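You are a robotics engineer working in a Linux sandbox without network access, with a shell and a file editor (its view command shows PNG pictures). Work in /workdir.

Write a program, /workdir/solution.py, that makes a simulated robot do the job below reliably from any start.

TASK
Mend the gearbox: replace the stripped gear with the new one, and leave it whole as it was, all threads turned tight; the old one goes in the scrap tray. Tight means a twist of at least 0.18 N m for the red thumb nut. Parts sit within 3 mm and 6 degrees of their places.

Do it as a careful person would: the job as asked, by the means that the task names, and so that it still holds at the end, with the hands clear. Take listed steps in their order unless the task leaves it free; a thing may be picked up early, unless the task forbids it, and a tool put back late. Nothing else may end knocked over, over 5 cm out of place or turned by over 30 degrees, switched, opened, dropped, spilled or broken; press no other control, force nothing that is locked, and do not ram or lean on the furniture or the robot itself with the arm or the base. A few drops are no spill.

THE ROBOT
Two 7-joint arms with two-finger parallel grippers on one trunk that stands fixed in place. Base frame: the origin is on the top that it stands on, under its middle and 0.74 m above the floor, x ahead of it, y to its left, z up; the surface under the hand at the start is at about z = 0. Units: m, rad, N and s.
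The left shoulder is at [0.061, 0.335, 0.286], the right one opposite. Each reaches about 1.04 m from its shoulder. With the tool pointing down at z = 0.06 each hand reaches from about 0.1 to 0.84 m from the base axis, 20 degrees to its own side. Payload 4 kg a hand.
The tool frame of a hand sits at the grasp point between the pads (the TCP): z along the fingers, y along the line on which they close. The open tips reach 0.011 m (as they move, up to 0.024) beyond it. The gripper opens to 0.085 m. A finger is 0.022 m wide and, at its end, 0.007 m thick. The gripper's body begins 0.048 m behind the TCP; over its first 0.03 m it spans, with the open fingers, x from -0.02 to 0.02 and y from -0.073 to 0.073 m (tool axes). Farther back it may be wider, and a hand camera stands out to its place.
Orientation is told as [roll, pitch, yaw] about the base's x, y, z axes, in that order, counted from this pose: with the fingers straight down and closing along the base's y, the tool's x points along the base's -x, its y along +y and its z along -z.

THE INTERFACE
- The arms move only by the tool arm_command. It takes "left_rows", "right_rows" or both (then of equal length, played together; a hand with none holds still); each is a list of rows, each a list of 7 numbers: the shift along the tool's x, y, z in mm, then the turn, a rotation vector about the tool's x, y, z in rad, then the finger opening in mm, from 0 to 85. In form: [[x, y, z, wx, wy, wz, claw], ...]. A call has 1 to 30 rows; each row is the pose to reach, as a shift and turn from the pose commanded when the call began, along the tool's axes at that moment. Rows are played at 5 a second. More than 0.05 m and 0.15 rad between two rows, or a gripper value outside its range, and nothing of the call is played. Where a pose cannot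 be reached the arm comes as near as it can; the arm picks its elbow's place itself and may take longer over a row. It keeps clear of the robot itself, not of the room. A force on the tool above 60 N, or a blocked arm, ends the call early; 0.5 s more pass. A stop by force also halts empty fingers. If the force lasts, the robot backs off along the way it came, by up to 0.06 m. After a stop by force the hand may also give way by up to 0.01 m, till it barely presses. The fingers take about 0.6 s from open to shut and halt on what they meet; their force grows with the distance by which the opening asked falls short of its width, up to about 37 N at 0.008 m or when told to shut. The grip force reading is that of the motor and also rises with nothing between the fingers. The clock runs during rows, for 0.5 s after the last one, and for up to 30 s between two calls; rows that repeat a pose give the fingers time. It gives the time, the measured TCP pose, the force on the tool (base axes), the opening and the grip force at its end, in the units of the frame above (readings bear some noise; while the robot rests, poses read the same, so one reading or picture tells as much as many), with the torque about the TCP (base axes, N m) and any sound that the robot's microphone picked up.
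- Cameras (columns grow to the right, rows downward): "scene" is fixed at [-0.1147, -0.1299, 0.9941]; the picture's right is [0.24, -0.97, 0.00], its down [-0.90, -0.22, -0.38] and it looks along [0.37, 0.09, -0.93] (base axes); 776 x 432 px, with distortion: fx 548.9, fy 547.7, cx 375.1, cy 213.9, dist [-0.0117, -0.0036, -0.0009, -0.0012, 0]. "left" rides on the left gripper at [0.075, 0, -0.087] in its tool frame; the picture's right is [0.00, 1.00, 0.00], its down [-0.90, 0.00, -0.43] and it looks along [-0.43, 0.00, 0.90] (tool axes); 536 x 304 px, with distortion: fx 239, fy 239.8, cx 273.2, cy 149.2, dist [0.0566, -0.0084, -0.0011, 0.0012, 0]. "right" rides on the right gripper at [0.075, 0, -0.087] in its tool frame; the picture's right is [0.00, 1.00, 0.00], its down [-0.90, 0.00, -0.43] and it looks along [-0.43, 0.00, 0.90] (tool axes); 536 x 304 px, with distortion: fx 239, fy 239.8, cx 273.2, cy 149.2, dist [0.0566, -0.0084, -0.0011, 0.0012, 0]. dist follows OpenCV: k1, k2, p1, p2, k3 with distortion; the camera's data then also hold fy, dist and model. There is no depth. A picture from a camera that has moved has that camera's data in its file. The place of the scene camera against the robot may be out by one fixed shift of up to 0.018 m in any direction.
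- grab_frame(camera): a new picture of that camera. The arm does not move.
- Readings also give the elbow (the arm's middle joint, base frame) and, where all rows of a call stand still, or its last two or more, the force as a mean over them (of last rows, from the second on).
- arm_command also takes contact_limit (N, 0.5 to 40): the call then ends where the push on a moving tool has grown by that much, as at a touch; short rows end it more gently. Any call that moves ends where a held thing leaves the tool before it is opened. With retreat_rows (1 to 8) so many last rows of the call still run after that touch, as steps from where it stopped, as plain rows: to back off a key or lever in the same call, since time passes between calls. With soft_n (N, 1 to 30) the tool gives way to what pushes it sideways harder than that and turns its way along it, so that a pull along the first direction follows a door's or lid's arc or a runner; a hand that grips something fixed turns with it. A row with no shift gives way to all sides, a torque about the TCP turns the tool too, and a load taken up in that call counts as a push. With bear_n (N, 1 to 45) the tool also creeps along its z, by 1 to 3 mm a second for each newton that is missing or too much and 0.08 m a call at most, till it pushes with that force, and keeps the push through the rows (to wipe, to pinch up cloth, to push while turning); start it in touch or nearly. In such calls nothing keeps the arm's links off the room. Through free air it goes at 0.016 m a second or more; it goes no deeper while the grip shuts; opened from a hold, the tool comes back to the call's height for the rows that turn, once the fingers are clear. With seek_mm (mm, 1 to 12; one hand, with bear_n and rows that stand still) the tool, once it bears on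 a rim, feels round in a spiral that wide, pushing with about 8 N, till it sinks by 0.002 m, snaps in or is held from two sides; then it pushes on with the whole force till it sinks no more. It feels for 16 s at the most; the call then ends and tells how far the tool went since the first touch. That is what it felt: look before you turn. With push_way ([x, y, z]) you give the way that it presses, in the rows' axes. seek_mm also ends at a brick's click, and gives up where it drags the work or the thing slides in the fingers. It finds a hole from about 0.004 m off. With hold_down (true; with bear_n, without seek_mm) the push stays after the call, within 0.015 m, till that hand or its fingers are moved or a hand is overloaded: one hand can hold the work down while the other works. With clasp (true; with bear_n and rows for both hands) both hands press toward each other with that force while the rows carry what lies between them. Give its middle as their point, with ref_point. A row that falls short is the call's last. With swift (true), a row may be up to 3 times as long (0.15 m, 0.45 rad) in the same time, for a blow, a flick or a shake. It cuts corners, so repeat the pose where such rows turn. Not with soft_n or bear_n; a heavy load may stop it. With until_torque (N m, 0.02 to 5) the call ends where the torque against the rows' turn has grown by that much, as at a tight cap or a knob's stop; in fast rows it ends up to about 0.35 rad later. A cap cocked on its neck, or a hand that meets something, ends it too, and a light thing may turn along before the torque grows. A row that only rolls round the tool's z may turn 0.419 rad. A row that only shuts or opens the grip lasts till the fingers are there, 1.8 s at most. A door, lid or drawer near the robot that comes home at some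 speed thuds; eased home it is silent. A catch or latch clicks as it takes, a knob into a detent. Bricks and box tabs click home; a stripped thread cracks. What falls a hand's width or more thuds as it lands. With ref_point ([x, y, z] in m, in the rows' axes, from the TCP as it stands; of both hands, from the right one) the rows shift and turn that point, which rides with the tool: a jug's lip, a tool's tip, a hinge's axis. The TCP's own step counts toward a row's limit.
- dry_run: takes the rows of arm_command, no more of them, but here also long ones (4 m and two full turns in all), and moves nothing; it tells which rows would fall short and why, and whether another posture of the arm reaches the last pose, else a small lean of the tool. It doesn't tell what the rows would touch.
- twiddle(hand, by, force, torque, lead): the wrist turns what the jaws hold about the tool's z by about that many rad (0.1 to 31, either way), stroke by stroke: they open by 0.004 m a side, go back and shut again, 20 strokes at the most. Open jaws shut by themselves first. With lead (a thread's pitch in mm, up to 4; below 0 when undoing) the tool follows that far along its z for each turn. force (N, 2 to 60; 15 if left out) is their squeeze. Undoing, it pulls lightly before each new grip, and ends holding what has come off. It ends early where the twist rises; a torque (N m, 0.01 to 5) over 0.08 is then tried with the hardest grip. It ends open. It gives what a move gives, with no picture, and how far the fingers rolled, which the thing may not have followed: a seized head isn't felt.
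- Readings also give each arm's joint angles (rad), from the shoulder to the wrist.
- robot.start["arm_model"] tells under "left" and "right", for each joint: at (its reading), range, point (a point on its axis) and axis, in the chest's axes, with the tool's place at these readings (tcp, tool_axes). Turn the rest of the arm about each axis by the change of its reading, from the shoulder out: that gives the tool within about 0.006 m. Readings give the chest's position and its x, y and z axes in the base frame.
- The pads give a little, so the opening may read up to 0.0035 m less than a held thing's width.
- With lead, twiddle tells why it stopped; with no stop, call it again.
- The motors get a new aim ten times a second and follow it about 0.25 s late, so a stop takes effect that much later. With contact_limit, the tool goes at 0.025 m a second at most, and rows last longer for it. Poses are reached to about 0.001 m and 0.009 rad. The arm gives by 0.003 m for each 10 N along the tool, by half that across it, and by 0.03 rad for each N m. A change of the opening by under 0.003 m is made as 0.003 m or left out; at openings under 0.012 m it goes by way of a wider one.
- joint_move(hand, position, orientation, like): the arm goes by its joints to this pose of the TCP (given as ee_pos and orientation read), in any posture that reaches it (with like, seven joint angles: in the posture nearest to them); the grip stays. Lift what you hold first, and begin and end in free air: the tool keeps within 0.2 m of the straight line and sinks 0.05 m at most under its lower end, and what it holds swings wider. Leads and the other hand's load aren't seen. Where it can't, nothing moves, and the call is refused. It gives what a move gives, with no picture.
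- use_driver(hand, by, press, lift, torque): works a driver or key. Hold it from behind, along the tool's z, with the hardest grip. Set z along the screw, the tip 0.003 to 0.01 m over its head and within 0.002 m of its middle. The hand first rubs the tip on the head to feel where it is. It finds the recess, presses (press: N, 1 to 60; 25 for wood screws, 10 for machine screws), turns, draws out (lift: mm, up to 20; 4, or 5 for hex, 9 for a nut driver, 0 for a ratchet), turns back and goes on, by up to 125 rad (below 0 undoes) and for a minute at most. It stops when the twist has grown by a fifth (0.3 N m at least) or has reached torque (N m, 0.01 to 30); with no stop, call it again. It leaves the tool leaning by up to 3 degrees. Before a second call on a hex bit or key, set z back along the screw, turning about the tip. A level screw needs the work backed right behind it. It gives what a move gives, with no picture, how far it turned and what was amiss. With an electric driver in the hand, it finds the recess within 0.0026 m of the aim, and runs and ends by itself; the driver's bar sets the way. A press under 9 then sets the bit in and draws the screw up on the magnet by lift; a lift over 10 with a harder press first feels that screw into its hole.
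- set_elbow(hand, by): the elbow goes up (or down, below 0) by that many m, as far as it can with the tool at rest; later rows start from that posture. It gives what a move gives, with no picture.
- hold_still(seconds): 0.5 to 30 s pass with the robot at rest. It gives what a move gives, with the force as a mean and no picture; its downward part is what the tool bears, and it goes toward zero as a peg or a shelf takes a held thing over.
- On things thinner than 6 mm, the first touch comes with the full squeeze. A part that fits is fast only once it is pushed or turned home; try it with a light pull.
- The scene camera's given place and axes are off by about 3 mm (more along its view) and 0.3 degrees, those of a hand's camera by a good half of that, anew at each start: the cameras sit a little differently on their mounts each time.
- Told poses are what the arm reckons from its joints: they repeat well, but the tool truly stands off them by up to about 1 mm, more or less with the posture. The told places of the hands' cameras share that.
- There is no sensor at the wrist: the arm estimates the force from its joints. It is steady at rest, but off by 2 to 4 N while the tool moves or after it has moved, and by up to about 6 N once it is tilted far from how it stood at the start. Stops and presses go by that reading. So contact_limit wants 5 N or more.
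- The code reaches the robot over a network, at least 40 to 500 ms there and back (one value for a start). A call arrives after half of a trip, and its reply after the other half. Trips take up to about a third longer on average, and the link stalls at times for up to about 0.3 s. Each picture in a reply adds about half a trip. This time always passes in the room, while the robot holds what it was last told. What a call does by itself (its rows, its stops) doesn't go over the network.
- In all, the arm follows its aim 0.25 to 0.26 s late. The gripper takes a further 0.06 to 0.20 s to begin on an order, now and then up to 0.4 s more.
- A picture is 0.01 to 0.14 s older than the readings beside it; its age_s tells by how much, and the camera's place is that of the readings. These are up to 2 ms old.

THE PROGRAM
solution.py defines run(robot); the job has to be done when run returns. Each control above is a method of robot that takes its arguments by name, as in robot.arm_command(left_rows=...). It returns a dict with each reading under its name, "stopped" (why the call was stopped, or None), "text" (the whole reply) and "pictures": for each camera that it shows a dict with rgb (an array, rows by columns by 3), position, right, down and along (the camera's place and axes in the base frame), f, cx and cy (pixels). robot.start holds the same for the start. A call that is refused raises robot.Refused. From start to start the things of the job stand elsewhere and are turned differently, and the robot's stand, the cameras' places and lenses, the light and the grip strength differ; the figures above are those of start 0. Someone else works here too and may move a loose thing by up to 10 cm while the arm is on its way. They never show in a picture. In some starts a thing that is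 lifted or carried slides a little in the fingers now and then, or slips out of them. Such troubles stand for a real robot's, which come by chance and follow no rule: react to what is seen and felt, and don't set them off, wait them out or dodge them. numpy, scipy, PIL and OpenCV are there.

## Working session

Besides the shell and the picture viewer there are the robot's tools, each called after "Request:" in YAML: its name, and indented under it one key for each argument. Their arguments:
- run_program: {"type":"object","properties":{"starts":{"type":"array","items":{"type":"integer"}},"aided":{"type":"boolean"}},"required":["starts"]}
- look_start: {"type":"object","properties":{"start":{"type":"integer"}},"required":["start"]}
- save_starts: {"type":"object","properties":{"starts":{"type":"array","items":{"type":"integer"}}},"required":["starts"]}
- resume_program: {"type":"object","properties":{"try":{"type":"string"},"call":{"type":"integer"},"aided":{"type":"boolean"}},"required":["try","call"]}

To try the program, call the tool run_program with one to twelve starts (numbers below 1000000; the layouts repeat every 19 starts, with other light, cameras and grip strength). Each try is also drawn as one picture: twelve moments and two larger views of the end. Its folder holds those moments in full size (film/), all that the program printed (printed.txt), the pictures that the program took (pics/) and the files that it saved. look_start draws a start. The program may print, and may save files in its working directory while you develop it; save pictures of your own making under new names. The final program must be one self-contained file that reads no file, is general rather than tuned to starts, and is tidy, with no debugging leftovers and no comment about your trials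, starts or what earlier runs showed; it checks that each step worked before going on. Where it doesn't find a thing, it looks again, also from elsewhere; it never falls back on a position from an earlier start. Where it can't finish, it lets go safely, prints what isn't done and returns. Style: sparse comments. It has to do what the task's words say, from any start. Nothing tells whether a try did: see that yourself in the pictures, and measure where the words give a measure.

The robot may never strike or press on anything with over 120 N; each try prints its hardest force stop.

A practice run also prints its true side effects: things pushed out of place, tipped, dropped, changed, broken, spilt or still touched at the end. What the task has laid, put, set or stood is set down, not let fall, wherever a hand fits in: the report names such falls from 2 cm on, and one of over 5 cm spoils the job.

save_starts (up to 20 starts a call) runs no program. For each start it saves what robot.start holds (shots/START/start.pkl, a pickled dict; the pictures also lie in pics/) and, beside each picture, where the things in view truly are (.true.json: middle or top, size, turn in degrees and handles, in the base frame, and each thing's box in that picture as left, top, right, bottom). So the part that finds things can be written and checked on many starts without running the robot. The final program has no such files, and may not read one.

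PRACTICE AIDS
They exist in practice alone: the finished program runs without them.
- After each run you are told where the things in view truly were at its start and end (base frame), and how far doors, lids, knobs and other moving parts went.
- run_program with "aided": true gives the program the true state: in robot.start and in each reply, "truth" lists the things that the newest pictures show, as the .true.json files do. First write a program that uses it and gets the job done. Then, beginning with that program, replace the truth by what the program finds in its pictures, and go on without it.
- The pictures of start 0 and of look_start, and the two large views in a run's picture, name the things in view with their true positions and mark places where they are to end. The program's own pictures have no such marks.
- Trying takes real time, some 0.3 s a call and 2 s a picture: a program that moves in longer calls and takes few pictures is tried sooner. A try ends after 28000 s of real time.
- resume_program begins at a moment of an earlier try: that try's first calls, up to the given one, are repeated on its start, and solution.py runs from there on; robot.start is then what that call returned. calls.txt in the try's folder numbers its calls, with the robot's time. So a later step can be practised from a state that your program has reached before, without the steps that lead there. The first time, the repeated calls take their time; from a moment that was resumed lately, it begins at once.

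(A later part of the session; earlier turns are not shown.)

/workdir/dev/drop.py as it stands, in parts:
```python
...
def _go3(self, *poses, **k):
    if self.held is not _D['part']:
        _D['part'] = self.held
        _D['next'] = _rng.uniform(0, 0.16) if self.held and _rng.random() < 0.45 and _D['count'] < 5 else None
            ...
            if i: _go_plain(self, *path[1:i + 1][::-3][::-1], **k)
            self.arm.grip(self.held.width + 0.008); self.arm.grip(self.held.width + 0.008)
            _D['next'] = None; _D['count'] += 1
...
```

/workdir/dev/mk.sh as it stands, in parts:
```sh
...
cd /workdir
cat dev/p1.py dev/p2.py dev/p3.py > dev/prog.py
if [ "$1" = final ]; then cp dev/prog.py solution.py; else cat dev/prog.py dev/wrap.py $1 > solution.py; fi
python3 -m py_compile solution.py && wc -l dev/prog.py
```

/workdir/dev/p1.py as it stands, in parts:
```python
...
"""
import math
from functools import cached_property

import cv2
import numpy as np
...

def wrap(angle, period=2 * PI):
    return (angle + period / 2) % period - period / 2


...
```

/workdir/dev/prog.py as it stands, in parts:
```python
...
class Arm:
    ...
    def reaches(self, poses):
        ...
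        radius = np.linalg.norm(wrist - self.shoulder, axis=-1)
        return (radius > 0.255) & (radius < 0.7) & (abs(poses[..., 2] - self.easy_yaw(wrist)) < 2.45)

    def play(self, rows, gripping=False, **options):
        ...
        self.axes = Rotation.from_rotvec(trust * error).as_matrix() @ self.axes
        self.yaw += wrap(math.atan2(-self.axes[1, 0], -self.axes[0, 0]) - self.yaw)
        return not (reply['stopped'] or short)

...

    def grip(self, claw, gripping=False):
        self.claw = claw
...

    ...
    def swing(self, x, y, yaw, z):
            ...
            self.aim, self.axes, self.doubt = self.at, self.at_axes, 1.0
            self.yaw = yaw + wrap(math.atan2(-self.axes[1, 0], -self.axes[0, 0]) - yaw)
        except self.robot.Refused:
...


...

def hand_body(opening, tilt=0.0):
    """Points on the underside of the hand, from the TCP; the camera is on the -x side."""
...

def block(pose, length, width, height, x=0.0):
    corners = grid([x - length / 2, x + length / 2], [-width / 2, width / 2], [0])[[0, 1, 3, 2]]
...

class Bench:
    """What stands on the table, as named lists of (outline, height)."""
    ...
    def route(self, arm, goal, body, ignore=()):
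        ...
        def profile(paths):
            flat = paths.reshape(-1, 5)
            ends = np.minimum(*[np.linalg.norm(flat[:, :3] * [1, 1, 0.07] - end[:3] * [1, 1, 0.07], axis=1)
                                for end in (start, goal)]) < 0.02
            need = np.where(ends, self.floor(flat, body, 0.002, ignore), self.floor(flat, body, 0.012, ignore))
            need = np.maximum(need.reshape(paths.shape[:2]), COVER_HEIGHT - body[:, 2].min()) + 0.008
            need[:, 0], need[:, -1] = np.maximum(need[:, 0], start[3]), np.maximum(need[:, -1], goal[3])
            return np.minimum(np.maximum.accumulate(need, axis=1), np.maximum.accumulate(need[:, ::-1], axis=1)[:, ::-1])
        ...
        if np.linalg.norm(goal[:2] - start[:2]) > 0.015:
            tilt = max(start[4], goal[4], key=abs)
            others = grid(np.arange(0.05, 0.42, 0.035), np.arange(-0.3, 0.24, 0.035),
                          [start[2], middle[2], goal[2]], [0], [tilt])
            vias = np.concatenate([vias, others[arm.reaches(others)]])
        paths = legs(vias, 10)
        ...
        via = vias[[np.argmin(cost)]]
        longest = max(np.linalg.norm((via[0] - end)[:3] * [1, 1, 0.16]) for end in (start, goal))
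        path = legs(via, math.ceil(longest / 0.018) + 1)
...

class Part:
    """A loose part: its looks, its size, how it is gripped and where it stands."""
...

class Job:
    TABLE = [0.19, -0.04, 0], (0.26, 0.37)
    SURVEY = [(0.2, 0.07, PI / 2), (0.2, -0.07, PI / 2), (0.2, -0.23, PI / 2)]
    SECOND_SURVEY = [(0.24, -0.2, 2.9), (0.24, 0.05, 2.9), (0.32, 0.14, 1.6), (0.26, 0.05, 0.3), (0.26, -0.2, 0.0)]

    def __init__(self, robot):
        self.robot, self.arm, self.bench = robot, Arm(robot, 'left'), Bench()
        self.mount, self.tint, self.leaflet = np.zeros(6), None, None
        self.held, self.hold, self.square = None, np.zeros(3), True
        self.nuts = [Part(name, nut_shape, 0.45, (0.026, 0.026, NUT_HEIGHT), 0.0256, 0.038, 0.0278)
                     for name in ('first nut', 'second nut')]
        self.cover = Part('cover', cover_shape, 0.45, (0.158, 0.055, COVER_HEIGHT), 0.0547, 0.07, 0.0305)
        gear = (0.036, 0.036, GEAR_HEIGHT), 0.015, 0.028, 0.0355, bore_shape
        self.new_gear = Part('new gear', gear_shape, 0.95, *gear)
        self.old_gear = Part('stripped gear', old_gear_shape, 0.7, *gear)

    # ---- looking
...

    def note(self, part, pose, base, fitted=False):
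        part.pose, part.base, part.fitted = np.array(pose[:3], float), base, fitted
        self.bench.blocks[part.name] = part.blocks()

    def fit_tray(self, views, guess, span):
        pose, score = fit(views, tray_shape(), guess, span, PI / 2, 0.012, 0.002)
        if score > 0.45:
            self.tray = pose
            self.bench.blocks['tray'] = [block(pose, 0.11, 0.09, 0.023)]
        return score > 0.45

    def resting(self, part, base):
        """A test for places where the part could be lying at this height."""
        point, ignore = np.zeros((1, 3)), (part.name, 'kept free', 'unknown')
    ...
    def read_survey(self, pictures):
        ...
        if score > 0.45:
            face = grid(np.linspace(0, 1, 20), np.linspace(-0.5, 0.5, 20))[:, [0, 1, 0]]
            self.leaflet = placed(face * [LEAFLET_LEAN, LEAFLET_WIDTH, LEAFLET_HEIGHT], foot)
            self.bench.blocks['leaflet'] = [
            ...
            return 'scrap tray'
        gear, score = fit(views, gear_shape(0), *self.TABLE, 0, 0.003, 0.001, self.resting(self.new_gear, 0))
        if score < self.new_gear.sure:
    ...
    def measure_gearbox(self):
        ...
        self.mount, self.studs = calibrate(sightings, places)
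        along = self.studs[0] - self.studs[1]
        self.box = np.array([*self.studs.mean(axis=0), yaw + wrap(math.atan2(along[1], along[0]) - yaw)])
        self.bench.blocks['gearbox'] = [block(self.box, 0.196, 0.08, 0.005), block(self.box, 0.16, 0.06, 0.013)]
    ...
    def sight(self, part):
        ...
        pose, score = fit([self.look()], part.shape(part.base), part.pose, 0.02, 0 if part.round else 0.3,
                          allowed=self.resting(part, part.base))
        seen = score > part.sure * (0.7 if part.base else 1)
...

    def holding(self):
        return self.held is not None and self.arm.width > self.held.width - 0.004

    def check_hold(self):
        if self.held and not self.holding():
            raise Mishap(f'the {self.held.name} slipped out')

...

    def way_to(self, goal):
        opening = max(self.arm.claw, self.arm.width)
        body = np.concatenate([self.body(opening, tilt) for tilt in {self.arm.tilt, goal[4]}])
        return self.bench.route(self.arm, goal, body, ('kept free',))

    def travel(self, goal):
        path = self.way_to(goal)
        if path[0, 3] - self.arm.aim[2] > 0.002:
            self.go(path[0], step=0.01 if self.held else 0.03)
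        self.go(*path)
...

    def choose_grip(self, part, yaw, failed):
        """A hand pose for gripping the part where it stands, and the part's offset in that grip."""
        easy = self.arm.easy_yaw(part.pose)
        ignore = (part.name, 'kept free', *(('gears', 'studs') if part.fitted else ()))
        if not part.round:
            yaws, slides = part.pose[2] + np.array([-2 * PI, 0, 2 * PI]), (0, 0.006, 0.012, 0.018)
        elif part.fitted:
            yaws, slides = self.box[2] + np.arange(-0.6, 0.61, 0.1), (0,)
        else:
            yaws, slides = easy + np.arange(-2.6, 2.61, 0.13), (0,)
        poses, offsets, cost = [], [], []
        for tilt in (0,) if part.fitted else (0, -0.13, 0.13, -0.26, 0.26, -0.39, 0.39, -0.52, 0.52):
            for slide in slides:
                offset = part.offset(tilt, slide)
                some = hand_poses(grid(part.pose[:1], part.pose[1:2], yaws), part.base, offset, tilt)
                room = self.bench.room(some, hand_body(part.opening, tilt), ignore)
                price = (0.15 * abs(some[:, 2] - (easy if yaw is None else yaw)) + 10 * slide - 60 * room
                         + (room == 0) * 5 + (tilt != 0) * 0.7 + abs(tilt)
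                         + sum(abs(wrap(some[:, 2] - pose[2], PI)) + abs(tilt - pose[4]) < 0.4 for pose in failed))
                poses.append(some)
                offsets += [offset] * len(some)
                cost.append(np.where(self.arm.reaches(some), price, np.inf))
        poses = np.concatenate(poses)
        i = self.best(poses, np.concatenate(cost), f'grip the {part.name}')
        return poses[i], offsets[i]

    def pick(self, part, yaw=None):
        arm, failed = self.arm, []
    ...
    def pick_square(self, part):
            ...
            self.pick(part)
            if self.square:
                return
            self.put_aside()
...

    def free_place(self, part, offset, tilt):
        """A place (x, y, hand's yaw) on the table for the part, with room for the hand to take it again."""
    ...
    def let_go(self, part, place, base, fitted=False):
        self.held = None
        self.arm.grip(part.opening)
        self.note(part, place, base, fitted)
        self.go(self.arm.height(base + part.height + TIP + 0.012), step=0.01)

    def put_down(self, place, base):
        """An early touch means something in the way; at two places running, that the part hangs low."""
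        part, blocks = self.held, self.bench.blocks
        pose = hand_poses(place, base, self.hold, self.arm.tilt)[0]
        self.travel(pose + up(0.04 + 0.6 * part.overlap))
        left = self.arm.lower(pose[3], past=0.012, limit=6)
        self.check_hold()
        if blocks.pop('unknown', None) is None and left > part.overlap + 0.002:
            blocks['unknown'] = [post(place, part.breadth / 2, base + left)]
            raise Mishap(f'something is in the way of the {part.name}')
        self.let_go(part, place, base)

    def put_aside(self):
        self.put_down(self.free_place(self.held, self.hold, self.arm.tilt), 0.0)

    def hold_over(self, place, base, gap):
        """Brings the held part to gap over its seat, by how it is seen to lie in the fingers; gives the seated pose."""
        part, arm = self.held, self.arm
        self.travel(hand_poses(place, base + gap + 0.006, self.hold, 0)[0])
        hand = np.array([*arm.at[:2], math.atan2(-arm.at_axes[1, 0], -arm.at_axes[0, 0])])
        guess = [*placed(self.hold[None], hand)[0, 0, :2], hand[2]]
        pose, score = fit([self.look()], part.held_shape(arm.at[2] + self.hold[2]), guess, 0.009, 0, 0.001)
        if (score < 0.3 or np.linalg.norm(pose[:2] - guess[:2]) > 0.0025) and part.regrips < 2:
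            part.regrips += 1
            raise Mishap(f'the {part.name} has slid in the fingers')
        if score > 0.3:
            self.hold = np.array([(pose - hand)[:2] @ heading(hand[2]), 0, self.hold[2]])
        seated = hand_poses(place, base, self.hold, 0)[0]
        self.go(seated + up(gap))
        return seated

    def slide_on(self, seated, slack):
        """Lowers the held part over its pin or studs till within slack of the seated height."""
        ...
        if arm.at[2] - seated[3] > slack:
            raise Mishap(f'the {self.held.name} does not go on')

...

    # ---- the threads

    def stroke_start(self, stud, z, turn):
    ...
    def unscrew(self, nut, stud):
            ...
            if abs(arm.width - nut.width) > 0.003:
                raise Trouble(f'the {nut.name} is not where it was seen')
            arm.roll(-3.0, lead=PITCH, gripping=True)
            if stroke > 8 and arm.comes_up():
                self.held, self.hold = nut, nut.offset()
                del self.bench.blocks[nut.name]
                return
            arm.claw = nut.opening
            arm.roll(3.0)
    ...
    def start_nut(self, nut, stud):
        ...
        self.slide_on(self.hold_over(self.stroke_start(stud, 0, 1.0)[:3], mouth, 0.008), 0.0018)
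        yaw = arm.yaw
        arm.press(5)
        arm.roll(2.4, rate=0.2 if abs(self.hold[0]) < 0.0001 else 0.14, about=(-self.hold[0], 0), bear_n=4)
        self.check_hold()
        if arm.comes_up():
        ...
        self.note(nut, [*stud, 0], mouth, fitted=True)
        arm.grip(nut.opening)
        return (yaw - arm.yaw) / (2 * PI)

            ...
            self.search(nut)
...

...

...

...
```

View /workdir/pics/t.png

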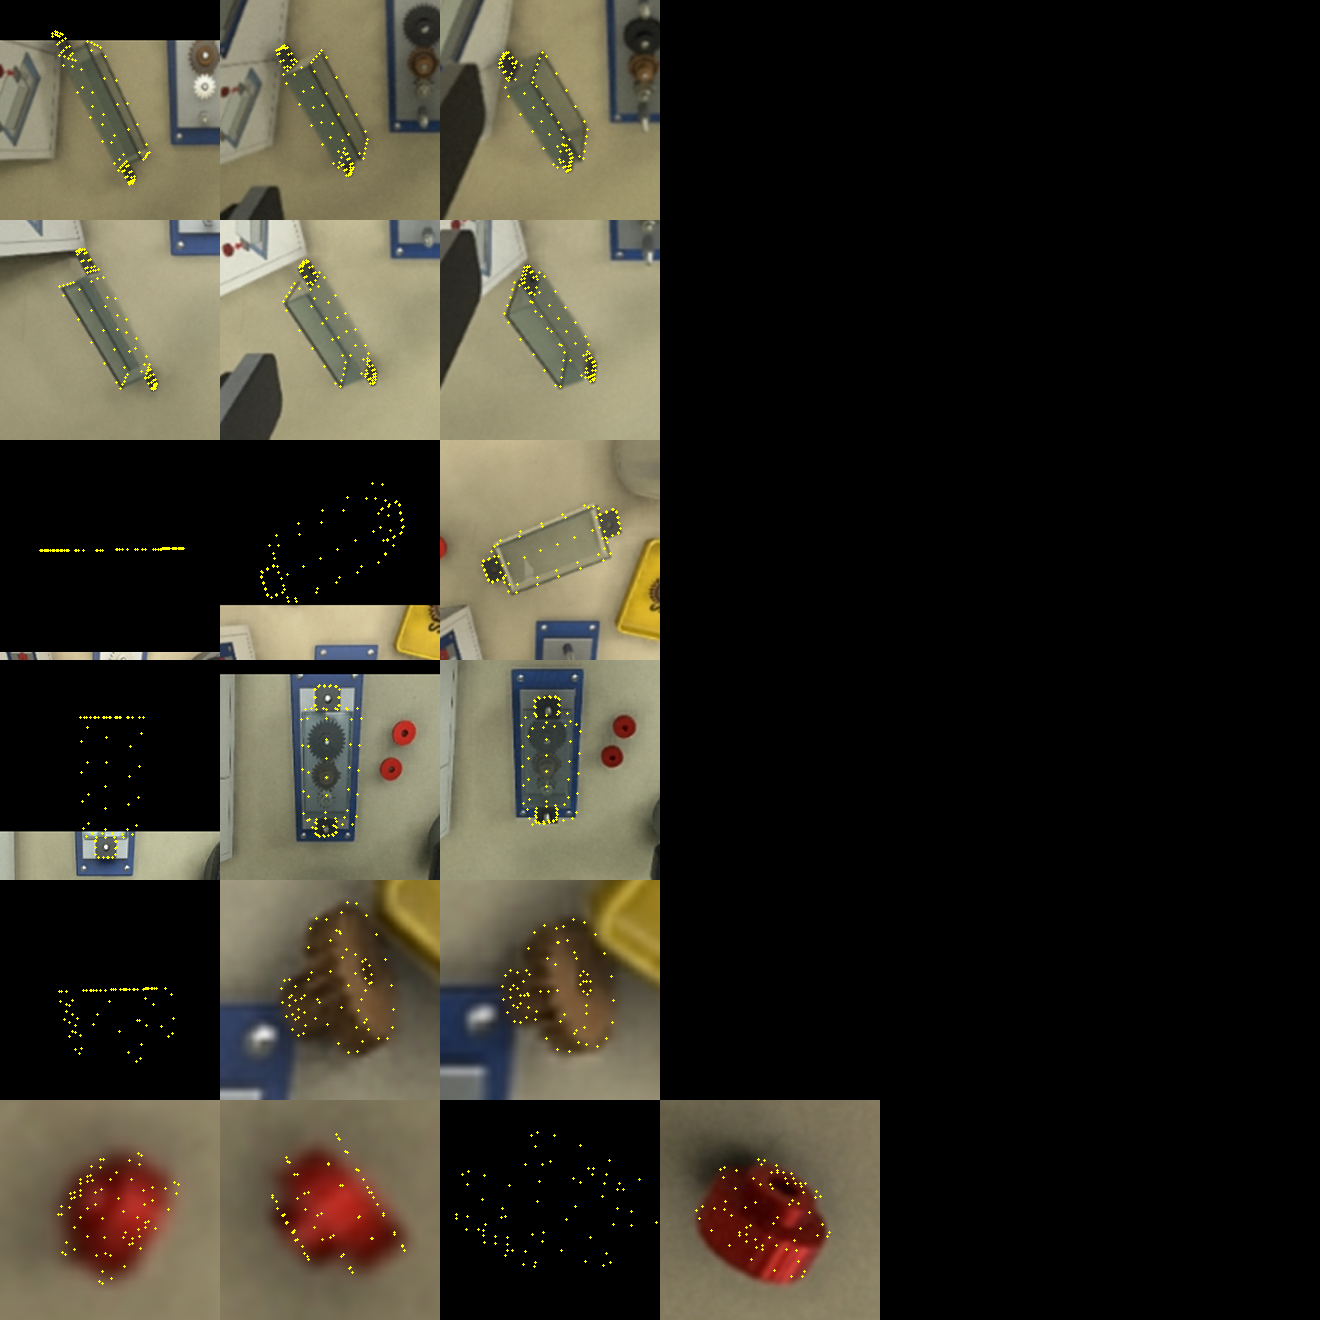

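```bash
cd /workdir && cat > dev/e14.py <<'EOF'
from ed import Ed
e = Ed('dev/p1.py')
e.sub('''import math
from functools import cached_property
''', '''import math
from collections import namedtuple
from functools import cached_property
''')
e.sub('''def wrap(angle''', '''def bearing(vector):
    return math.atan2(vector[1], vector[0])


def wrap(angle''')
e.save()

e = Ed('dev/p2.py')
e.sub('''        return (radius > 0.255) & (radius < 0.7) & (abs(poses[..., 2] - self.easy_yaw(wrist)) < 2.45)
''', '''        over_table = (wrist[..., 0] < 0.5) & (wrist[..., 1] < 0.33)
        return over_table & (radius > 0.255) & (radius < 0.7) & (abs(poses[..., 2] - self.easy_yaw(wrist)) < 2.45)

    def easiest(self, poses):
        """The same hand poses, with the yaw counted from the middle of the wrist's range."""
        easy = self.easy_yaw(poses)
        return np.column_stack([poses[:, :2], easy + wrap(poses[:, 2] - easy), poses[:, 3:]])
''')
e.sub("self.yaw += wrap(math.atan2(-self.axes[1, 0], -self.axes[0, 0]) - self.yaw)", "self.yaw += wrap(bearing(-self.axes[:, 0]) - self.yaw)")
e.sub("self.yaw = yaw + wrap(math.atan2(-self.axes[1, 0], -self.axes[0, 0]) - yaw)", "self.yaw = yaw + wrap(bearing(-self.axes[:, 0]) - yaw)")
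e.sub('''    def grip(self, claw''', '''    def drawn_back(self, distance):
        return self.pose + distance * np.array([*(math.sin(self.tilt) * heading(self.yaw)), 0, math.cos(self.tilt), 0])

    def grip(self, claw''')
a = e.s.index('def hand_body('); b = e.s.index('def block(')
e.s = e.s[:a] + '''def hand_body(opening):
    """Points on the underside of the upright hand, from the TCP; the camera is on the -x side."""
    half = opening / 2
    return np.concatenate([
        slab(-0.011, 0.011, half + 0.008, -TIP), slab(-0.012, 0.012, half + 0.018, 0.006),
        slab(-0.019, 0.019, half + 0.034, 0.017, 0.014), slab(-0.02, 0.02, 0.064 + opening / 9, 0.04, 0.014),
        slab(-0.095, -0.05, 0.022, 0.066, 0.015), slab(0.045, 0.065, 0.02, 0.1, 0.02),
        slab(-0.085, -0.05, 0.047, 0.14, 0.025), circle(0.055, WRIST + 0.03, count=12)[0],
        *[circle(0.047, z, count=12)[0] for z in (0.078, 0.13, 0.18, 0.23, 0.28)]])


''' + e.s[b:]
e.sub('''class Bench:''', '''def heap(points):
    return cv2.convexHull(points[:, :2].astype(np.float32))[:, 0], float(points[:, 2].max())


class Bench:''')
e.method('floor', '''
    def floor(self, poses, body, margin, ignore=(), least=0.0):
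        """The lowest height at each flat or hand pose at which the body keeps the margin and stays over least."""
        heights, floors = np.maximum(self.heights(margin, ignore), least), []
        for some in np.array_split(poses, len(poses) // 1000 + 1):
            points = placed(tilted(body, some[:, 4:5]) if some.shape[1] == 5 else body, some)
            cell = ((points[..., :2] - self.CORNER) / self.CELL).round().astype(np.int32)
            under = heights[np.clip(cell[..., 0], 0, self.CELLS[0] - 1), np.clip(cell[..., 1], 0, self.CELLS[1] - 1)]
            floors.append((under - points[..., 2]).max(axis=1))
        return np.concatenate(floors)
''')
e.sub('''            ends = np.minimum(*[np.linalg.norm(flat[:, :3] * [1, 1, 0.07] - end[:3] * [1, 1, 0.07], axis=1)
                                for end in (start, goal)]) < 0.02
            need = np.where(ends, self.floor(flat, body, 0.002, ignore), self.floor(flat, body, 0.012, ignore))
            need = np.maximum(need.reshape(paths.shape[:2]), COVER_HEIGHT - body[:, 2].min()) + 0.008
''', '''            ends = np.minimum(*[np.linalg.norm((flat - end) * [1, 1, 0.07, 0, 0.07], axis=1) for end in (start, goal)]) < 0.02
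            need = np.empty(len(flat))
            for some, margin in (ends, 0.002), (~ends, 0.012):
                need[some] = self.floor(flat[some], body, margin, ignore, COVER_HEIGHT) + 0.008
            need = need.reshape(paths.shape[:2])
''')
e.sub('''            tilt = max(start[4], goal[4], key=abs)
            others = grid(np.arange(0.05, 0.42, 0.035), np.arange(-0.3, 0.24, 0.035),
                          [start[2], middle[2], goal[2]], [0], [tilt])
''', '''            others = grid(np.arange(0.05, 0.42, 0.035), np.arange(-0.3, 0.24, 0.035),
                          [start[2], middle[2], goal[2]], [0], np.unique([start[4], middle[4], goal[4]]))
''')
e.sub("(via[0] - end)[:3] * [1, 1, 0.16])", "(via[0] - end) * [1, 1, 0.16, 0, 0.16])")
e.save()

e = Ed('dev/p3.py')
a = e.s.index('class Part:'); b = e.s.index('class Job:')
e.s = e.s[:a] + '''# How to get at a part: hand pose, opening, the tilt at which to set it down (None: it is pushed over) and cost.
Handhold = namedtuple('Handhold', 'pose opening last_tilt cost')

# A part in the fingers as it will be set down: its points and the next handhold about the place where it then stands,
# that place as seen from the TCP in the hand's level axes, and the hand's tilt and opening for letting go.
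Hold = namedtuple('Hold', 'part points then offset tilt opening least_width')


def hand_poses(places, base, offset, tilt):
    """Hand poses that put a part, held at offset, at the places (x, y, hand's yaw)."""
    places = np.atleast_2d(places)
    xy = placed(-offset[None], places)[:, 0, :2]
    return np.column_stack([xy, places[:, 2], np.full(len(xy), base - offset[2]), np.full(len(xy), tilt)])


def axes_of(pose):
    return Rotation.from_rotvec(pose[3:]).as_matrix().T


class Part:
    """A loose part: its looks, its size, how it is gripped and where it stands."""
    TILTS = (-0.52, -0.39, -0.2, 0.0, 0.3, 0.65, 0.87, 1.0)

    def __init__(self, name, shape, sure, form, leans, size, width, opening, grip_height, held_shape=None):
        self.name, self.shape, self.held_shape, self.sure = name, shape, held_shape or shape, sure
        self.form, self.leans, self.solid = form, leans, np.concatenate([cue[2] for cue in form])
        self.length, self.breadth, self.height = size
        self.width, self.opening, self.grip_height = width, opening, grip_height
        self.overlap = self.height + TIP - grip_height
        self.round = self.length == self.breadth
        self.pose, self.base, self.fitted, self.astray, self.regrips = np.zeros(3), 0.0, False, False, 0

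    def underside(self):
        if self.round:
            return np.concatenate([circle(self.length / 2, 0, count=12)[0], circle(self.length / 5, 0, count=4)[0]])
        return slab(-self.length / 2, self.length / 2, self.breadth / 2, 0)

    def blocks(self):
        top = self.base + self.height
        return [post(self.pose, self.length / 2, top) if self.round else block(self.pose, self.length, self.breadth, top)]

    def hold(self, tilt=0.0, along=0.0):
        """The usual hold on the upright part."""
        tip = self.grip_height - TIP + 0.011 * abs(math.sin(tilt))
        offset = np.array([along - TIP * math.sin(tilt), 0, -tip - TIP * math.cos(tilt)])
        then = Handhold(np.array([0, 0, 0, self.grip_height, 0]), self.opening, 0.0, 0.0)
        return Hold(self, self.underside(), then, offset, tilt, self.opening, self.width - 0.004)

    def topples(self, pose):
        """The level way in which a cover on its side is to be pushed over, else None."""
        along, _, axis = axes_of(pose)
        return None if self.round or abs(axis[2]) > 0.3 or abs(along[2]) > 0.1 else heading(bearing(-axis))

    def handholds(self, pose):
        """The ways to bring the part from a free pose nearer to upright."""
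        (along, _, axis), solid = axes_of(pose), posed(self.solid, pose)[0]
        found = []

        def add(point, yaw, tilt, last_tilt, opening, cost=0.0):
            closing = np.array([*heading(yaw + PI / 2), 0])
            depth = min(0.005, (point[2] - solid[:, 2].min() - 0.001 - 0.011 * abs(math.sin(tilt))) / math.cos(tilt))
            tcp = point + (TIP - depth) * np.array([*(math.sin(tilt) * heading(yaw)), math.cos(tilt)])
            if last_tilt is not None:
                new_along, new_axis = Rotation.from_rotvec(closing * (last_tilt - tilt)).apply([along, axis])
                cost += (math.acos(np.clip(new_axis[2], -1, 1)) + (0 if self.round else 2 * abs(new_along[2]))
                         + 0.2 * abs(tilt) + 0.1 * abs(last_tilt))
            if depth > -0.001:
                found.append(Handhold(np.array([*tcp[:2], yaw, tcp[2], tilt]), opening, last_tilt, cost))

        if self.round:
            middle = pose[:3] + axis * self.solid[:32, 2].mean()
            yaws = bearing(axis) + np.arange(16) * PI / 8
        else:
            middle = pose[:3] + [0, 0, 0.012 * (1 - abs(axis[2]))]
            yaws = bearing(along) + np.array([0, PI])
        for yaw, tilt, last_tilt in grid(yaws, self.TILTS, self.TILTS):
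            closing = np.array([*heading(yaw + PI / 2), 0])
            across = (solid - middle) @ closing
            askew = abs(closing @ axis) * self.round
            if abs(last_tilt - tilt) <= (1.45 if askew < 0.25 else 0):
                add(middle + closing * (across.max() + across.min()) / 2, yaw, tilt, last_tilt,
                    round((np.ptp(across) + 0.014) / 0.004) * 0.004, askew)
        if not self.round and axis[2] < -0.93:
            for end, side in grid([-0.057, 0.057], [-PI / 2, PI / 2]):
                add(pose[:3] + end * along, bearing(along) + side, -0.39, 1.0, 0.024)
        if (way := self.topples(pose)) is not None:
            for turn in 0, PI:
                add(np.array([*(pose[:2] - 0.032 * way), pose[2] + 0.014]), bearing(way) + turn, 0.0, None, 0.048)
        return found

    def sweep(self, pose):
        """Its points in a free pose, and where they will be if it is pushed over."""
        solid, way = posed(self.solid, pose)[0], self.topples(pose)
        return solid if way is None else np.concatenate([solid + [*(shift * way), 0] for shift in (0, 0.028, 0.056)])


''' + e.s[b:]
e.sub('''        self.held, self.hold, self.square = None, np.zeros(3), True
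        self.nuts = [Part(name, nut_shape, 0.45, (0.026, 0.026, NUT_HEIGHT), 0.0256, 0.038, 0.0278)
                     for name in ('first nut', 'second nut')]
        self.cover = Part('cover', cover_shape, 0.45, (0.158, 0.055, COVER_HEIGHT), 0.0547, 0.07, 0.0305)
        gear = (0.036, 0.036, GEAR_HEIGHT), 0.015, 0.028, 0.0355, bore_shape
        self.new_gear = Part('new gear', gear_shape, 0.95, *gear)
        self.old_gear = Part('stripped gear', old_gear_shape, 0.7, *gear)
''', '''        self.held = None
        self.nuts = [Part(name, nut_shape, 0.45, wheel_form('red', 0.0128, NUT_HEIGHT / 2), (0, 0.75, PI / 2, PI),
                          (0.026, 0.026, NUT_HEIGHT), 0.0256, 0.038, 0.0278) for name in ('first nut', 'second nut')]
        self.cover = Part('cover', cover_shape, 0.45, cover_form(), (0, PI / 2, PI),
                          (0.158, 0.055, COVER_HEIGHT), 0.0547, 0.07, 0.0305)
        gear = (0, PI / 2, 2.22, PI), (0.036, 0.036, GEAR_HEIGHT), 0.015, 0.028, 0.0355, bore_shape
        self.new_gear = Part('new gear', gear_shape, 0.95, wheel_form('pale', 0.0168, -GEAR_HEIGHT / 2), *gear)
        self.old_gear = Part('stripped gear', old_gear_shape, 0.7, wheel_form('brown', 0.0168, -GEAR_HEIGHT / 2), *gear)
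        self.parts = [self.cover, *self.nuts, self.new_gear, self.old_gear]
''')
e.method('survey', '''
    def look_past(self):
        """A view without the leaflet, which has pictures of the parts, and without the open fingers."""
        view, pose = self.look(), self.arm.pose
        for side in (-1, 1):
            finger = grid([-0.014, 0.014], [0.04 * side, 0.075 * side], [-0.014, 0.04])
            view.mask_out(placed(finger + [0, 0, pose[3]], pose))
        if self.leaflet is not None:
            view.mask_out(self.leaflet[(self.leaflet - view.eye) @ view.axes[2] > 0.01])
        return view

    def survey(self, places):
        self.arm.claw = 0.085 if self.held is None else self.arm.claw
        self.go(self.arm.height(0.33))
        views = []
        for place in places:
            self.arm.move(np.array([*place, 0.33, 0]))
            views.append(self.look_past())
        return views
''')
e.method('note', '''
    def note(self, part, pose, base, fitted=False):
        part.pose, part.base, part.fitted, part.astray = np.array(pose[:3], float), base, fitted, False
        self.bench.blocks[part.name] = part.blocks()

    def note_astray(self, part, points):
        part.pose[:2], part.fitted, part.astray = points[:, :2].mean(axis=0), False, True
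        self.bench.blocks[part.name] = [heap(points)]

    def note_lost(self, part):
        part.fitted, part.astray = False, True
        self.bench.blocks.pop(part.name, None)
''')
e.sub('''            self.bench.blocks['tray'] = [block(pose, 0.11, 0.09, 0.023)]
''', '''            self.bench.blocks['tray'] = [
                block(pose, 0.11, 0.09, TRAY_FLOOR), *[block(pose, 0.008, 0.09, 0.023, x) for x in (-0.051, 0.051)],
                *[block(pose + [0, 0, PI / 2], 0.008, 0.11, 0.023, x) for x in (-0.041, 0.041)]]
''')
e.method('resting', '''
    def clear_of_others(self, part, base=0.0):
        """A test for flat poses at which the part could be standing."""
        ignore = (part.name, 'kept free', 'unknown')
        return lambda poses: self.bench.floor(poses, np.zeros((1, 3)), 0.008, ignore) <= base + 1e-4
''')
e.sub("self.resting(self.new_gear, 0))", "self.clear_of_others(self.new_gear))")
e.sub("allowed=self.resting(part, part.base))", "allowed=self.clear_of_others(part, part.base))")
e.sub("np.linspace(-0.5, 0.5, 20))[:, [0, 1, 0]]\n            self.leaflet = placed(face * [LEAFLET_LEAN, LEAFLET_WIDTH, LEAFLET_HEIGHT], foot)", "np.linspace(-0.5, 0.5, 20))[:, [0, 1, 0]]\n            self.leaflet = placed(face * [LEAFLET_LEAN, LEAFLET_WIDTH, LEAFLET_HEIGHT], foot)[0]")
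e.sub("yaw + wrap(math.atan2(along[1], along[0]) - yaw)])", "yaw + wrap(bearing(self.studs[0] - self.studs[1]) - yaw)])")
e.sub("        along = self.studs[0] - self.studs[1]\n", "")
e.method('search', '''
    def hunt(self, part, views, middle, span, not_at=()):
        point, ignore = np.zeros((1, 3)), (part.name, 'kept free', 'unknown')
        taken = [*not_at, *[other.pose for other in self.parts if other.round and part.round and not other.astray]]

        def settle(poses):
            lowest = posed(part.solid, poses)[..., 2].min(axis=1)
            support = self.bench.floor(poses[:, :3], point, part.length / 2, (*ignore, 'leaflet', 'robot'))
            poses[:, 2] += np.clip(lowest, 0, support) - lowest
            possible = self.bench.floor(poses[:, :3], point, 0, ignore) < poses[:, 2] + 0.025
            for place in taken:
                possible &= np.linalg.norm(poses[:, :2] - place[:2], axis=1) > 0.5 * part.breadth + 0.004
            return poses, possible

        pose, score = hunt(views, part.form, part.leans, np.array(middle), span, settle)
        if axes_of(pose)[0, :2] @ heading(part.pose[2]) < 0:
            pose[3:] = (Rotation.from_rotvec(pose[3:]) * Rotation.from_rotvec([0, 0, PI])).as_rotvec()
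        return pose, score

    def inspect(self, part):
        """Looks at a stray part from three sides; gives its free pose and the score."""
        self.arm.claw, views = 0.085, []
        height = self.bench.blocks[part.name][0][1] + 0.05 + part.length / 3
        for yaw in self.arm.easy_yaw(part.pose) + np.array([-1.6, 0, 1.6]):
            offsets = grid(*[np.linspace(-0.08, 0.08, 5)] * 2, np.linspace(-0.6, 0.6, 5), [0], [0])
            poses = offsets + [*part.pose[:2], yaw, 0, 0]
            poses[:, 3] = np.maximum(self.bench.floor(poses, hand_body(0.085), 0.012) + 0.01, height)
            cost = poses[:, 3] + np.linalg.norm(offsets[:, :3] * [1.5, 1.5, 0.04], axis=1)
            cost[~self.arm.reaches(poses) | (poses[:, 3] > 0.35)] = np.inf
            if np.isfinite(cost.min()):
                self.travel(poses[self.best(poses, cost, f'look at the {part.name}')])
                views.append(self.look_past())
        return self.hunt(part, views, part.pose, 0.02 + part.length / 4) if views else (None, 0.0)

    def locate(self, part):
        """The free pose of a stray part: where it was put, or else anywhere on the table."""
        finds = [self.inspect(part)] if part.name in self.bench.blocks else []
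        views, tried = [], []
        for places in self.SURVEY, (), self.SECOND_SURVEY, ():
            if finds and finds[-1][1] > self.FOUND:
                break
            views += self.survey(places) if places else []
            tried.append(self.hunt(part, views, *self.TABLE, tried)[0])
            self.note_astray(part, posed(part.solid, tried[-1])[0])
            finds.append(self.inspect(part))
        pose, score = max(finds, key=lambda find: find[1])
        if score < 0.6 * self.FOUND:
            raise Trouble(f'the {part.name} is not to be seen')
        self.note_astray(part, posed(part.solid, pose)[0])
        part.pose[2] += wrap(bearing(axes_of(pose)[0]) - part.pose[2])
        return pose
''')
e.sub('''(0.26, -0.2, 0.0)]
''', '''(0.26, -0.2, 0.0)]
    FOUND = 0.7
''')
e.method('body', '')
e.method('holding', '''
    def holding(self):
        return self.held is not None and self.arm.width > self.held.least_width
''')
e.sub("raise Mishap(f'the {self.held.name} slipped out')", "raise Mishap(f'the {self.held.part.name} slipped out')")
e.method('way_to', '''
    def way_to(self, goal):
        """The route for the hand and what it holds, with room for that to slide down in the fingers."""
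        body, hold = hand_body(max(self.arm.claw, self.arm.width)), self.held
        if hold:
            load = tilted(hold.points + hold.offset, -hold.tilt) - [0, 0, 0.6 * hold.part.overlap]
            body = np.concatenate([body, load])
        return self.bench.route(self.arm, goal, body, ('kept free',))
''')
e.method('choose_grip', '''
    def choose_grip(self, part, yaw, failed):
        """A hand pose for gripping the part where it stands, and the hold that it gives."""
        easy = self.arm.easy_yaw(part.pose)
        ignore = (part.name, 'kept free', *(('gears', 'studs') if part.fitted else ()))
        if not part.round:
            yaws, slides = part.pose[2] + PI * np.arange(-3, 4), (0, 0.006, 0.012, 0.018)
        elif part.fitted:
            yaws, slides = self.box[2] + np.arange(-0.6, 0.61, 0.1), (0,)
        else:
            yaws, slides = easy + np.arange(-2.6, 2.61, 0.13), (0,)
        reversed_ = (not part.round) * (np.cos(yaws - part.pose[2]) < 0)
        poses, holds, cost = [], [], []
        for tilt in (0,) if part.fitted else (0, -0.13, 0.13, -0.26, 0.26, -0.39, 0.39, -0.52, 0.52):
            for slide in slides:
                hold = part.hold(tilt, slide)
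                some = hand_poses(grid(part.pose[:1], part.pose[1:2], yaws), part.base, hold.offset, tilt)
                room = self.bench.room(some, hand_body(part.opening), ignore)
                price = (0.15 * abs(yaws - (easy if yaw is None else yaw)) + 10 * slide - 60 * room
                         + 5 * (room == 0) + 4 * reversed_ + 0.7 * (tilt != 0) + abs(tilt) + likeness_to(failed, some))
                poses.append(some)
                holds += [hold] * len(some)
                cost.append(np.where(self.arm.reaches(some), price, np.inf))
        poses = np.concatenate(poses)
        i = self.best(poses, np.concatenate(cost), f'grip the {part.name}')
        return poses[i], holds[i]
'''.replace('likeness_to', 'repeats'))
e.sub('''def axes_of(''', '''def repeats(tried, poses):
    """How many of the tried hand poses each of the poses is much like."""
    return sum(abs(wrap(poses[:, 2] - pose[2], PI)) + abs(poses[:, 4] - pose[4]) < 0.4 for pose in tried)


def axes_of(''')
e.method('pick', '''
    def take(self, hold):
        self.held = hold
        del self.bench.blocks[hold.part.name]

    def pick(self, part, yaw=None):
        arm, failed = self.arm, []
        for _ in range(8):
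            arm.claw = part.opening
            pose, hold = self.choose_grip(part, yaw, failed)
            self.travel(pose + up(0.045))
            if not part.fitted:
                expected = part.pose
                if not self.sight(part):
                    self.note_lost(part)
                    raise Mishap(f'the {part.name} is not where it was')
                if np.linalg.norm((part.pose - expected) * [1, 1, 0.07]) > 0.008:
                    continue
                turn = pose[2] if part.round else pose[2] + wrap(part.pose[2] - pose[2], PI)
                pose = hand_poses([*part.pose[:2], turn], part.base, hold.offset, pose[4])[0]
                self.go(pose + up(0.04))
            if arm.lower(pose[3], limit=10) < 0.003:
                arm.grip(0, gripping=part.fitted)
                if abs(arm.width - part.width) < 0.0025:
                    return self.take(hold)
                arm.grip(part.opening)
            failed.append(pose)
            self.go(arm.height(pose[3] + 0.045), step=0.01)
            if len(failed) > 1 and not part.fitted:
                break
        part.astray, part.fitted = True, False
        raise Mishap(f'the {part.name} cannot be gripped as it stands')
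''')
e.sub("            if self.square:\n", "            if self.held.tilt == 0:\n")
e.method('free_place', '''
    def free_place(self, hold):
        """A place (x, y, hand's yaw) on the table for the held part, with room for the hand to take it again."""
        places = grid(np.arange(0.1, 0.43, 0.015), np.arange(-0.34, 0.27, 0.015), np.arange(0, 4.3, PI / 12))
        strain = abs(places[:, 2] - self.arm.easy_yaw(places))
        poses = hand_poses(places, 0, hold.offset, hold.tilt)
        then = np.tile(hold.then.pose, (len(places), 1))
        then[:, :2], then[:, 2] = placed(then[:1, :3], places)[:, 0, :2], then[:, 2] + places[:, 2]
        then = self.arm.easiest(then)
        keep = (strain < (1.9 if hold.part.astray else 1.2)) & self.arm.reaches(poses) & self.arm.reaches(then)
        keep &= np.linalg.norm(places[:, :2] - self.arm.shoulder, axis=1) > 0.27
        keep &= self.bench.floor(places, hold.points * [1, 1, 0], 0.012) <= 0
        if not keep.any():
            raise Trouble(f'there is no room to put the {hold.part.name} down')
        places, strain, poses, then = places[keep], strain[keep], poses[keep], then[keep]
        room = np.minimum(self.bench.room(poses + up(0.005 * hold.part.astray), hand_body(hold.opening)),
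                          self.bench.room(then + up(0.002 * hold.part.astray), hand_body(hold.then.opening)))
        cost = (np.linalg.norm(places[:, :2] - self.box[:2], axis=1) + 0.03 * strain - 20 * room
                + 0.3 * ~self.bare(hold.points * [1.1, 1.2, 0], places))
        return places[self.best(poses, np.where(room > 0.004, cost, np.inf), f'put the {hold.part.name} down')]
''')
e.method('let_go', '''
    def let_go(self, hold, place, base, fitted=False):
        self.held = None
        self.arm.grip(hold.opening)
        if hold.part.astray:
            self.note_astray(hold.part, placed(hold.points[:len(hold.part.solid)], place)[0])
            hold.part.pose[2] += place[2]
        else:
            self.note(hold.part, place, base, fitted)
        self.go(self.arm.drawn_back(0.035), step=0.01)
''')
e.method('put_down', '''
    def put_down(self, place, base):
        """An early touch means something in the way; at two places running, that the part hangs low."""
        hold, part, blocks = self.held, self.held.part, self.bench.blocks
        pose = hand_poses(place, base, hold.offset, hold.tilt)[0]
        self.travel(pose + up(0.04 + 0.6 * part.overlap))
        left = self.arm.lower(pose[3], past=0.012, limit=6)
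        self.check_hold()
        if blocks.pop('unknown', None) is None and left > part.overlap + 0.002:
            blocks['unknown'] = [post(place, part.breadth / 2, base + left)]
            raise Mishap(f'something is in the way of the {part.name}')
        self.let_go(hold, place, base)
''')
e.sub("self.free_place(self.held, self.hold, self.arm.tilt), 0.0)", "self.free_place(self.held), 0.0)")
e.method('hold_over', '''
    def hold_over(self, place, base, gap):
        """Brings the held part to gap over its seat, by how it is seen to lie in the fingers; gives the seated pose."""
        part, offset, arm = self.held.part, self.held.offset, self.arm
        self.travel(hand_poses(place, base + gap + 0.006, offset, 0)[0])
        hand = np.array([*arm.at[:2], bearing(-arm.at_axes[:, 0])])
        guess = [*placed(offset[None], hand)[0, 0, :2], hand[2]]
        pose, score = fit([self.look()], part.held_shape(arm.at[2] + offset[2]), guess, 0.009, 0, 0.001)
        if (score < 0.3 or np.linalg.norm(pose[:2] - guess[:2]) > 0.0025) and part.regrips < 2:
            part.regrips += 1
            raise Mishap(f'the {part.name} has slid in the fingers')
        if score > 0.3:
            offset[0] = (pose - hand)[:2] @ heading(hand[2])
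        seated = hand_poses(place, base, offset, 0)[0]
        self.go(seated + up(gap))
        return seated
''')
e.sub("raise Mishap(f'the {self.held.name} does not go on')", "raise Mishap(f'the {self.held.part.name} does not go on')")
e.method('insist', '')
e.method('recover', '')
e.sub('''    # ---- the threads
''', '''    # ---- mishaps

    def insist(self, what, step):
        """Runs a step, and after a mishap sets things right and runs it again."""
        for attempt in range(12):
            try:
                if attempt:
                    self.free_hand()
                    for part in self.parts:
                        if part.astray:
                            self.set_right(part)
                return step()
            except Mishap as mishap:
                print(f'{mishap}; trying again')
        raise Trouble(f'{what} keeps going wrong')

    def free_hand(self):
        if self.holding():
            part = self.held.part
            self.go(self.arm.pose + up(0.02), step=0.005)
            self.put_aside()
            part.astray = True
        elif self.held:
            part, self.held = self.held.part, None
            part.pose[2] = self.arm.yaw + part.pose[2] * part.astray
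            self.note_lost(part)

    def set_right(self, part):
        """Finds a stray part and, step by step, stands it upright on the bare table."""
        self.bench.blocks.pop('unknown', None)
        failed = []
        for _ in range(9):
            pose = self.locate(part)
            base, upright = posed(part.solid, pose)[0, :, 2].min(), axes_of(pose)[2, 2] > 0.93
            place = np.array([*pose[:2], part.pose[2]])
            if part is self.old_gear and base < 0.015 and self.in_tray(place):
                return self.note(part, place, TRAY_FLOOR)
            if part in self.nuts and np.linalg.norm(pose[:2] - self.studs[self.nuts.index(part)]) < 0.003 and upright:
                return self.note(part, place, NUT_SEAT, fitted=True)
            if upright and base < 0.005 and self.bench.floor(place[None], part.underside(), 0, (part.name, 'kept free')) <= 0:
                return self.note(part, place, 0.0)
            self.work_on(part, pose, failed)
        raise Trouble(f'the {part.name} cannot be stood upright')

    def choose_handhold(self, part, pose, failed):
        """Where nothing has room, the hand goes straight down as far as it gets."""
        ignore, holds = (part.name, 'kept free'), part.handholds(pose)
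        if self.bench.floor(np.zeros((1, 3)), part.sweep(pose) * [1, 1, 0], 0.004, ignore) > 0:
            holds = [hold for hold in holds if hold.last_tilt is not None]
        poses = self.arm.easiest(np.array([hold.pose for hold in holds]))
        openings, cost = np.array([hold.opening for hold in holds]), np.array([hold.cost for hold in holds])
        for opening in np.unique(openings):
            some, body = openings == opening, hand_body(opening)
            room = self.bench.room(poses[some] + up(0.002), body, ignore)
            lack = self.bench.floor(poses[some], body, 0.001, ignore) - poses[some, 3]
            cost[some] += np.where(room > 0, -30 * room, 4 + 100 * lack + 5 * abs(poses[some, 4]))
        cost += 0.05 * abs(poses[:, 2] - self.arm.easy_yaw(poses)) + 1.5 * repeats(failed, poses)
        i = self.best(poses, np.where(self.arm.reaches(poses), cost, np.inf), f'get at the {part.name}')
        return holds[i]._replace(pose=poses[i])

    def work_on(self, part, pose, failed):
        """Grips a part that lies in a free pose, turns it and sets it down where there is room; or pushes it over."""
        arm, handhold = self.arm, self.choose_handhold(part, pose, failed)
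        arm.claw = handhold.opening
        self.travel(handhold.pose + up(0.05))
        left = arm.lower(handhold.pose[3], limit=8)
        if left > 0.001:
            arm.move(arm.pose + up(0.001))
        if left < 0.008 and handhold.last_tilt is None:
            way = part.topples(pose)
            arm.move(arm.pose + [*(0.046 * way), 0, 0.012, 0], step=0.004, contact_limit=10)
            self.note_astray(part, posed(part.solid, pose)[0] + [*(0.043 * way), 0])
            return self.go(arm.pose + up(0.03))
        if left < 0.008:
            arm.grip(0)
            if arm.width > handhold.opening / 2 - 0.014 and arm.comes_up():
                self.take(self.stray_hold(part, pose, handhold))
                self.go(arm.pose + up(0.02), step=0.005)
                return self.put_aside()
            arm.grip(handhold.opening)
        failed.append(handhold.pose)
        self.go(arm.pose + up(0.04), step=0.01)

    def stray_hold(self, part, pose, handhold):
        x, y, yaw, _, tilt = handhold.pose
        turn = Rotation.from_euler('zy', [-yaw, handhold.last_tilt - tilt])
        middle = turn.apply(pose[:3] - [x, y, self.arm.at[2] - 0.005])
        rest = np.array([0, 0, 0, *(turn * Rotation.from_rotvec(pose[3:])).as_rotvec()])
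        rest[2] = -posed(part.solid, rest)[0, :, 2].min()
        part.pose[2] = bearing(axes_of(rest)[0])
        then = min(part.handholds(rest), key=lambda each: each.cost)
        return Hold(part, part.sweep(rest), then, middle - rest[:3], handhold.last_tilt, handhold.opening,
                    handhold.opening / 2 - 0.014)

    # ---- the threads
''')
e.sub('''                self.held, self.hold = nut, nut.offset()
                del self.bench.blocks[nut.name]
                return
''', '''                return self.take(nut.hold())
''')
e.sub('''                raise Trouble(f'the {nut.name} is not where it was seen')''', '''                arm.grip(nut.opening)
                self.note_lost(nut)
                raise Mishap(f'the {nut.name} is not on its stud')''')
e.sub('''        yaw = arm.yaw
        arm.press(5)
        arm.roll(2.4, rate=0.2 if abs(self.hold[0]) < 0.0001 else 0.14, about=(-self.hold[0], 0), bear_n=4)
''', '''        yaw, along = arm.yaw, self.held.offset[0]
        arm.press(5)
        arm.roll(2.4, rate=0.2 if abs(along) < 0.0001 else 0.14, about=(-along, 0), bear_n=4)
''')
e.sub('''            self.search(nut)
''', '''            self.note_lost(nut)
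''')
e.sub("self.let_go(nut, [*stud, 0], NUT_SEAT, fitted=True)", "self.let_go(nut.hold(), [*stud, 0], NUT_SEAT, fitted=True)")
e.sub("self.free_place(self.cover, self.cover.offset(0, 0.009), 0)", "self.free_place(self.cover.hold(0, 0.009))")
e.sub('''            if nut.base > 0:
                self.unscrew(nut, stud) if nut.fitted else self.pick(nut)
''', '''            if nut.fitted:
                self.unscrew(nut, stud)
''')
e.sub("if self.cover.base > 0 or self.bench.floor(self.cover.pose[None], self.cover.underside(), 0.005, ('cover',)) > 0:", "if self.cover.fitted:")
e.sub("poses = hand_poses(places, TRAY_FLOOR, self.hold, self.arm.tilt)\n        room = self.bench.room(poses, hand_body(self.old_gear.opening, self.arm.tilt), ('tray',))", "poses = hand_poses(places, TRAY_FLOOR, self.held.offset, self.held.tilt)\n        room = self.bench.room(poses, hand_body(self.old_gear.opening), ('tray',))")
e.method('in_tray', '''
    def in_tray(self, place):
        offset = place[:2] - self.tray[:2]
        return abs(offset @ heading(self.tray[2])) < 0.045 and abs(offset @ heading(self.tray[2] + PI / 2)) < 0.035
''')
e.method('scrap_old_gear', '''
    def scrap_old_gear(self):
        gear = self.old_gear
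        if 'tray' not in self.bench.blocks:
            self.search_tray()
        if self.in_tray(gear.pose):
            return
        self.pick(gear, self.box[2])
        self.go(self.arm.pose + up(0.028), step=0.004)
        for _ in range(4):
            place, expected = self.tray_place(), self.tray
            self.travel(hand_poses(place, 0.06, self.held.offset, self.held.tilt)[0])
            self.sight_tray()
            if np.linalg.norm(self.tray[:2] - expected[:2]) < 0.008:
                break
        self.put_down(place, TRAY_FLOOR)
        self.go(self.arm.height(0.11))
        self.sight_tray()
        if not (self.sight(gear) and self.in_tray(gear.pose)):
            gear.astray = True
            raise Mishap('the stripped gear is not seen in the tray')
''')
e.sub("GEAR_SEAT, self.hold, 0)", "GEAR_SEAT, self.held.offset, 0)")
e.sub("about=(-self.hold[0], 0), bear_n=5)", "about=(-self.held.offset[0], 0), bear_n=5)")
e.sub("self.let_go(gear, [*self.pin, 0]", "self.let_go(self.held, [*self.pin, 0]")
e.sub("self.let_go(self.cover, self.box", "self.let_go(self.held, self.box")
e.sub("self.insist('freeing the hand', self.recover)", "self.insist('freeing the hand', self.free_hand)")
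e.sub("self.arm.lower(-self.hold[2], past=0.006)", "self.arm.lower(-self.held.offset[2], past=0.006)")
e.save()

e = Ed('dev/wrap.py')
e.sub("('free_place', 'tray_place', 'put_down', 'search', 'unscrew', 'start_nut', 'slide_on', 'recover', 'find_old_gear', 'search_tray')", "('free_place', 'tray_place', 'put_down', 'set_right', 'unscrew', 'start_nut', 'slide_on', 'find_old_gear', 'search_tray')")
e.sub("*[getattr(x, 'name', x) for x in a if not callable(x) and np.size(x) < 8]", "*[x.part.name if isinstance(x, Hold) else getattr(x, 'name', x) for x in a if not callable(x) and (isinstance(x, Hold) or np.size(x) < 8)]")
e.sub("_wrap(Job, 'hold_over', lambda j: j.hold)", "_wrap(Job, 'hold_over', lambda j: j.held.offset)")
a = e.s.index("_rec = Job.recover"); b = e.s.index("_way = Job.travel")
e.s = e.s[:a] + '''_KEY = {'cover': 'gearbox', 'new gear': 'new gea', 'stripped gear': 'strippe'}
_hunt = Job.hunt
def _hunt2(self, part, views, middle, span, *a):
    t = _time.process_time(); p, s = _hunt(self, part, views, middle, span, *a)
    key = _KEY.get(part.name, 'red thu'); ax = axes_of(p)
    tr = sorted([x[1:] for x in _S.get('seen', [])[-14:] if x[0] == key], key=lambda x: np.linalg.norm(p[:3] - x[0]))
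    _log('HUNT', 'wide' if np.max(span) > 0.1 else 'near', part.name, p[:3], 'lean %.0f' % np.degrees(np.arccos(ax[2, 2])), 'az %.0f' % np.degrees(bearing(ax[2])), 'score %.2f' % s, 'truth', tr[:1], 'err', np.round((p[:3] - tr[0][0]) * 1000, 1) if tr else None, 'cpu %.1f' % (_time.process_time() - t))
    if 'truth' in self.robot.start:
        _S['hunts'] = _S.get('hunts', 0) + 1
        _pickle.dump(dict(part=part.name, views=[(v.picture, np.isnan(v.mask)) for v in views], mount=self.mount, tint=self.tint, middle=np.array(middle), span=span, blocks=self.bench.blocks, truth=tr[:1], pose=p, score=s, not_at=a, parts=[(x.name, x.pose, x.astray) for x in self.parts]), open('hunt%02d.pkl' % _S['hunts'], 'wb'))
    return p, s
Job.hunt = _hunt2
_ch = Job.choose_handhold
def _ch2(self, part, pose, failed):
    t = _time.process_time(); h = _ch(self, part, pose, failed); _log('HANDHOLD', part.name, h.pose, 'open %.3f' % h.opening, 'last', h.last_tilt, 'cost %.2f' % h.cost, 'failed', len(failed), 'cpu %.1f' % (_time.process_time() - t)); return h
Job.choose_handhold = _ch2
_sh = Job.stray_hold
def _sh2(self, *a):
    h = _sh(self, *a); _log('STRAY_HOLD w', self.arm.width, 'offset', h.offset, 'then', h.then.pose, h.then.last_tilt); return h
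Job.stray_hold = _sh2
''' + e.s[b:]
e.sub("        except Trouble: raise\n", "        except Trouble as m: _log('TROUBLE', what, ':', m); raise\n")
e.save()
EOF
python3 dev/e14.py && sed -i "s/self.held is not _D\['part'\]/(self.held and self.held.part) is not _D['part']/; s/_D\['part'\] = self.held$/_D['part'] = self.held and self.held.part/; s/self.held.width + 0.008/self.held.opening/g; s/self.held.name/self.held.part.name/" dev/drop.py && dev/mk.sh dev/drop.py && python3 -m pyflakes dev/prog.py 2>&1 | head; grep -n "self.hold\b\|\.offset(\|self.search(\|self.square\|resting" dev/p3.py
```

```text
1418 dev/prog.py
python3.13: No module named pyflakes
```

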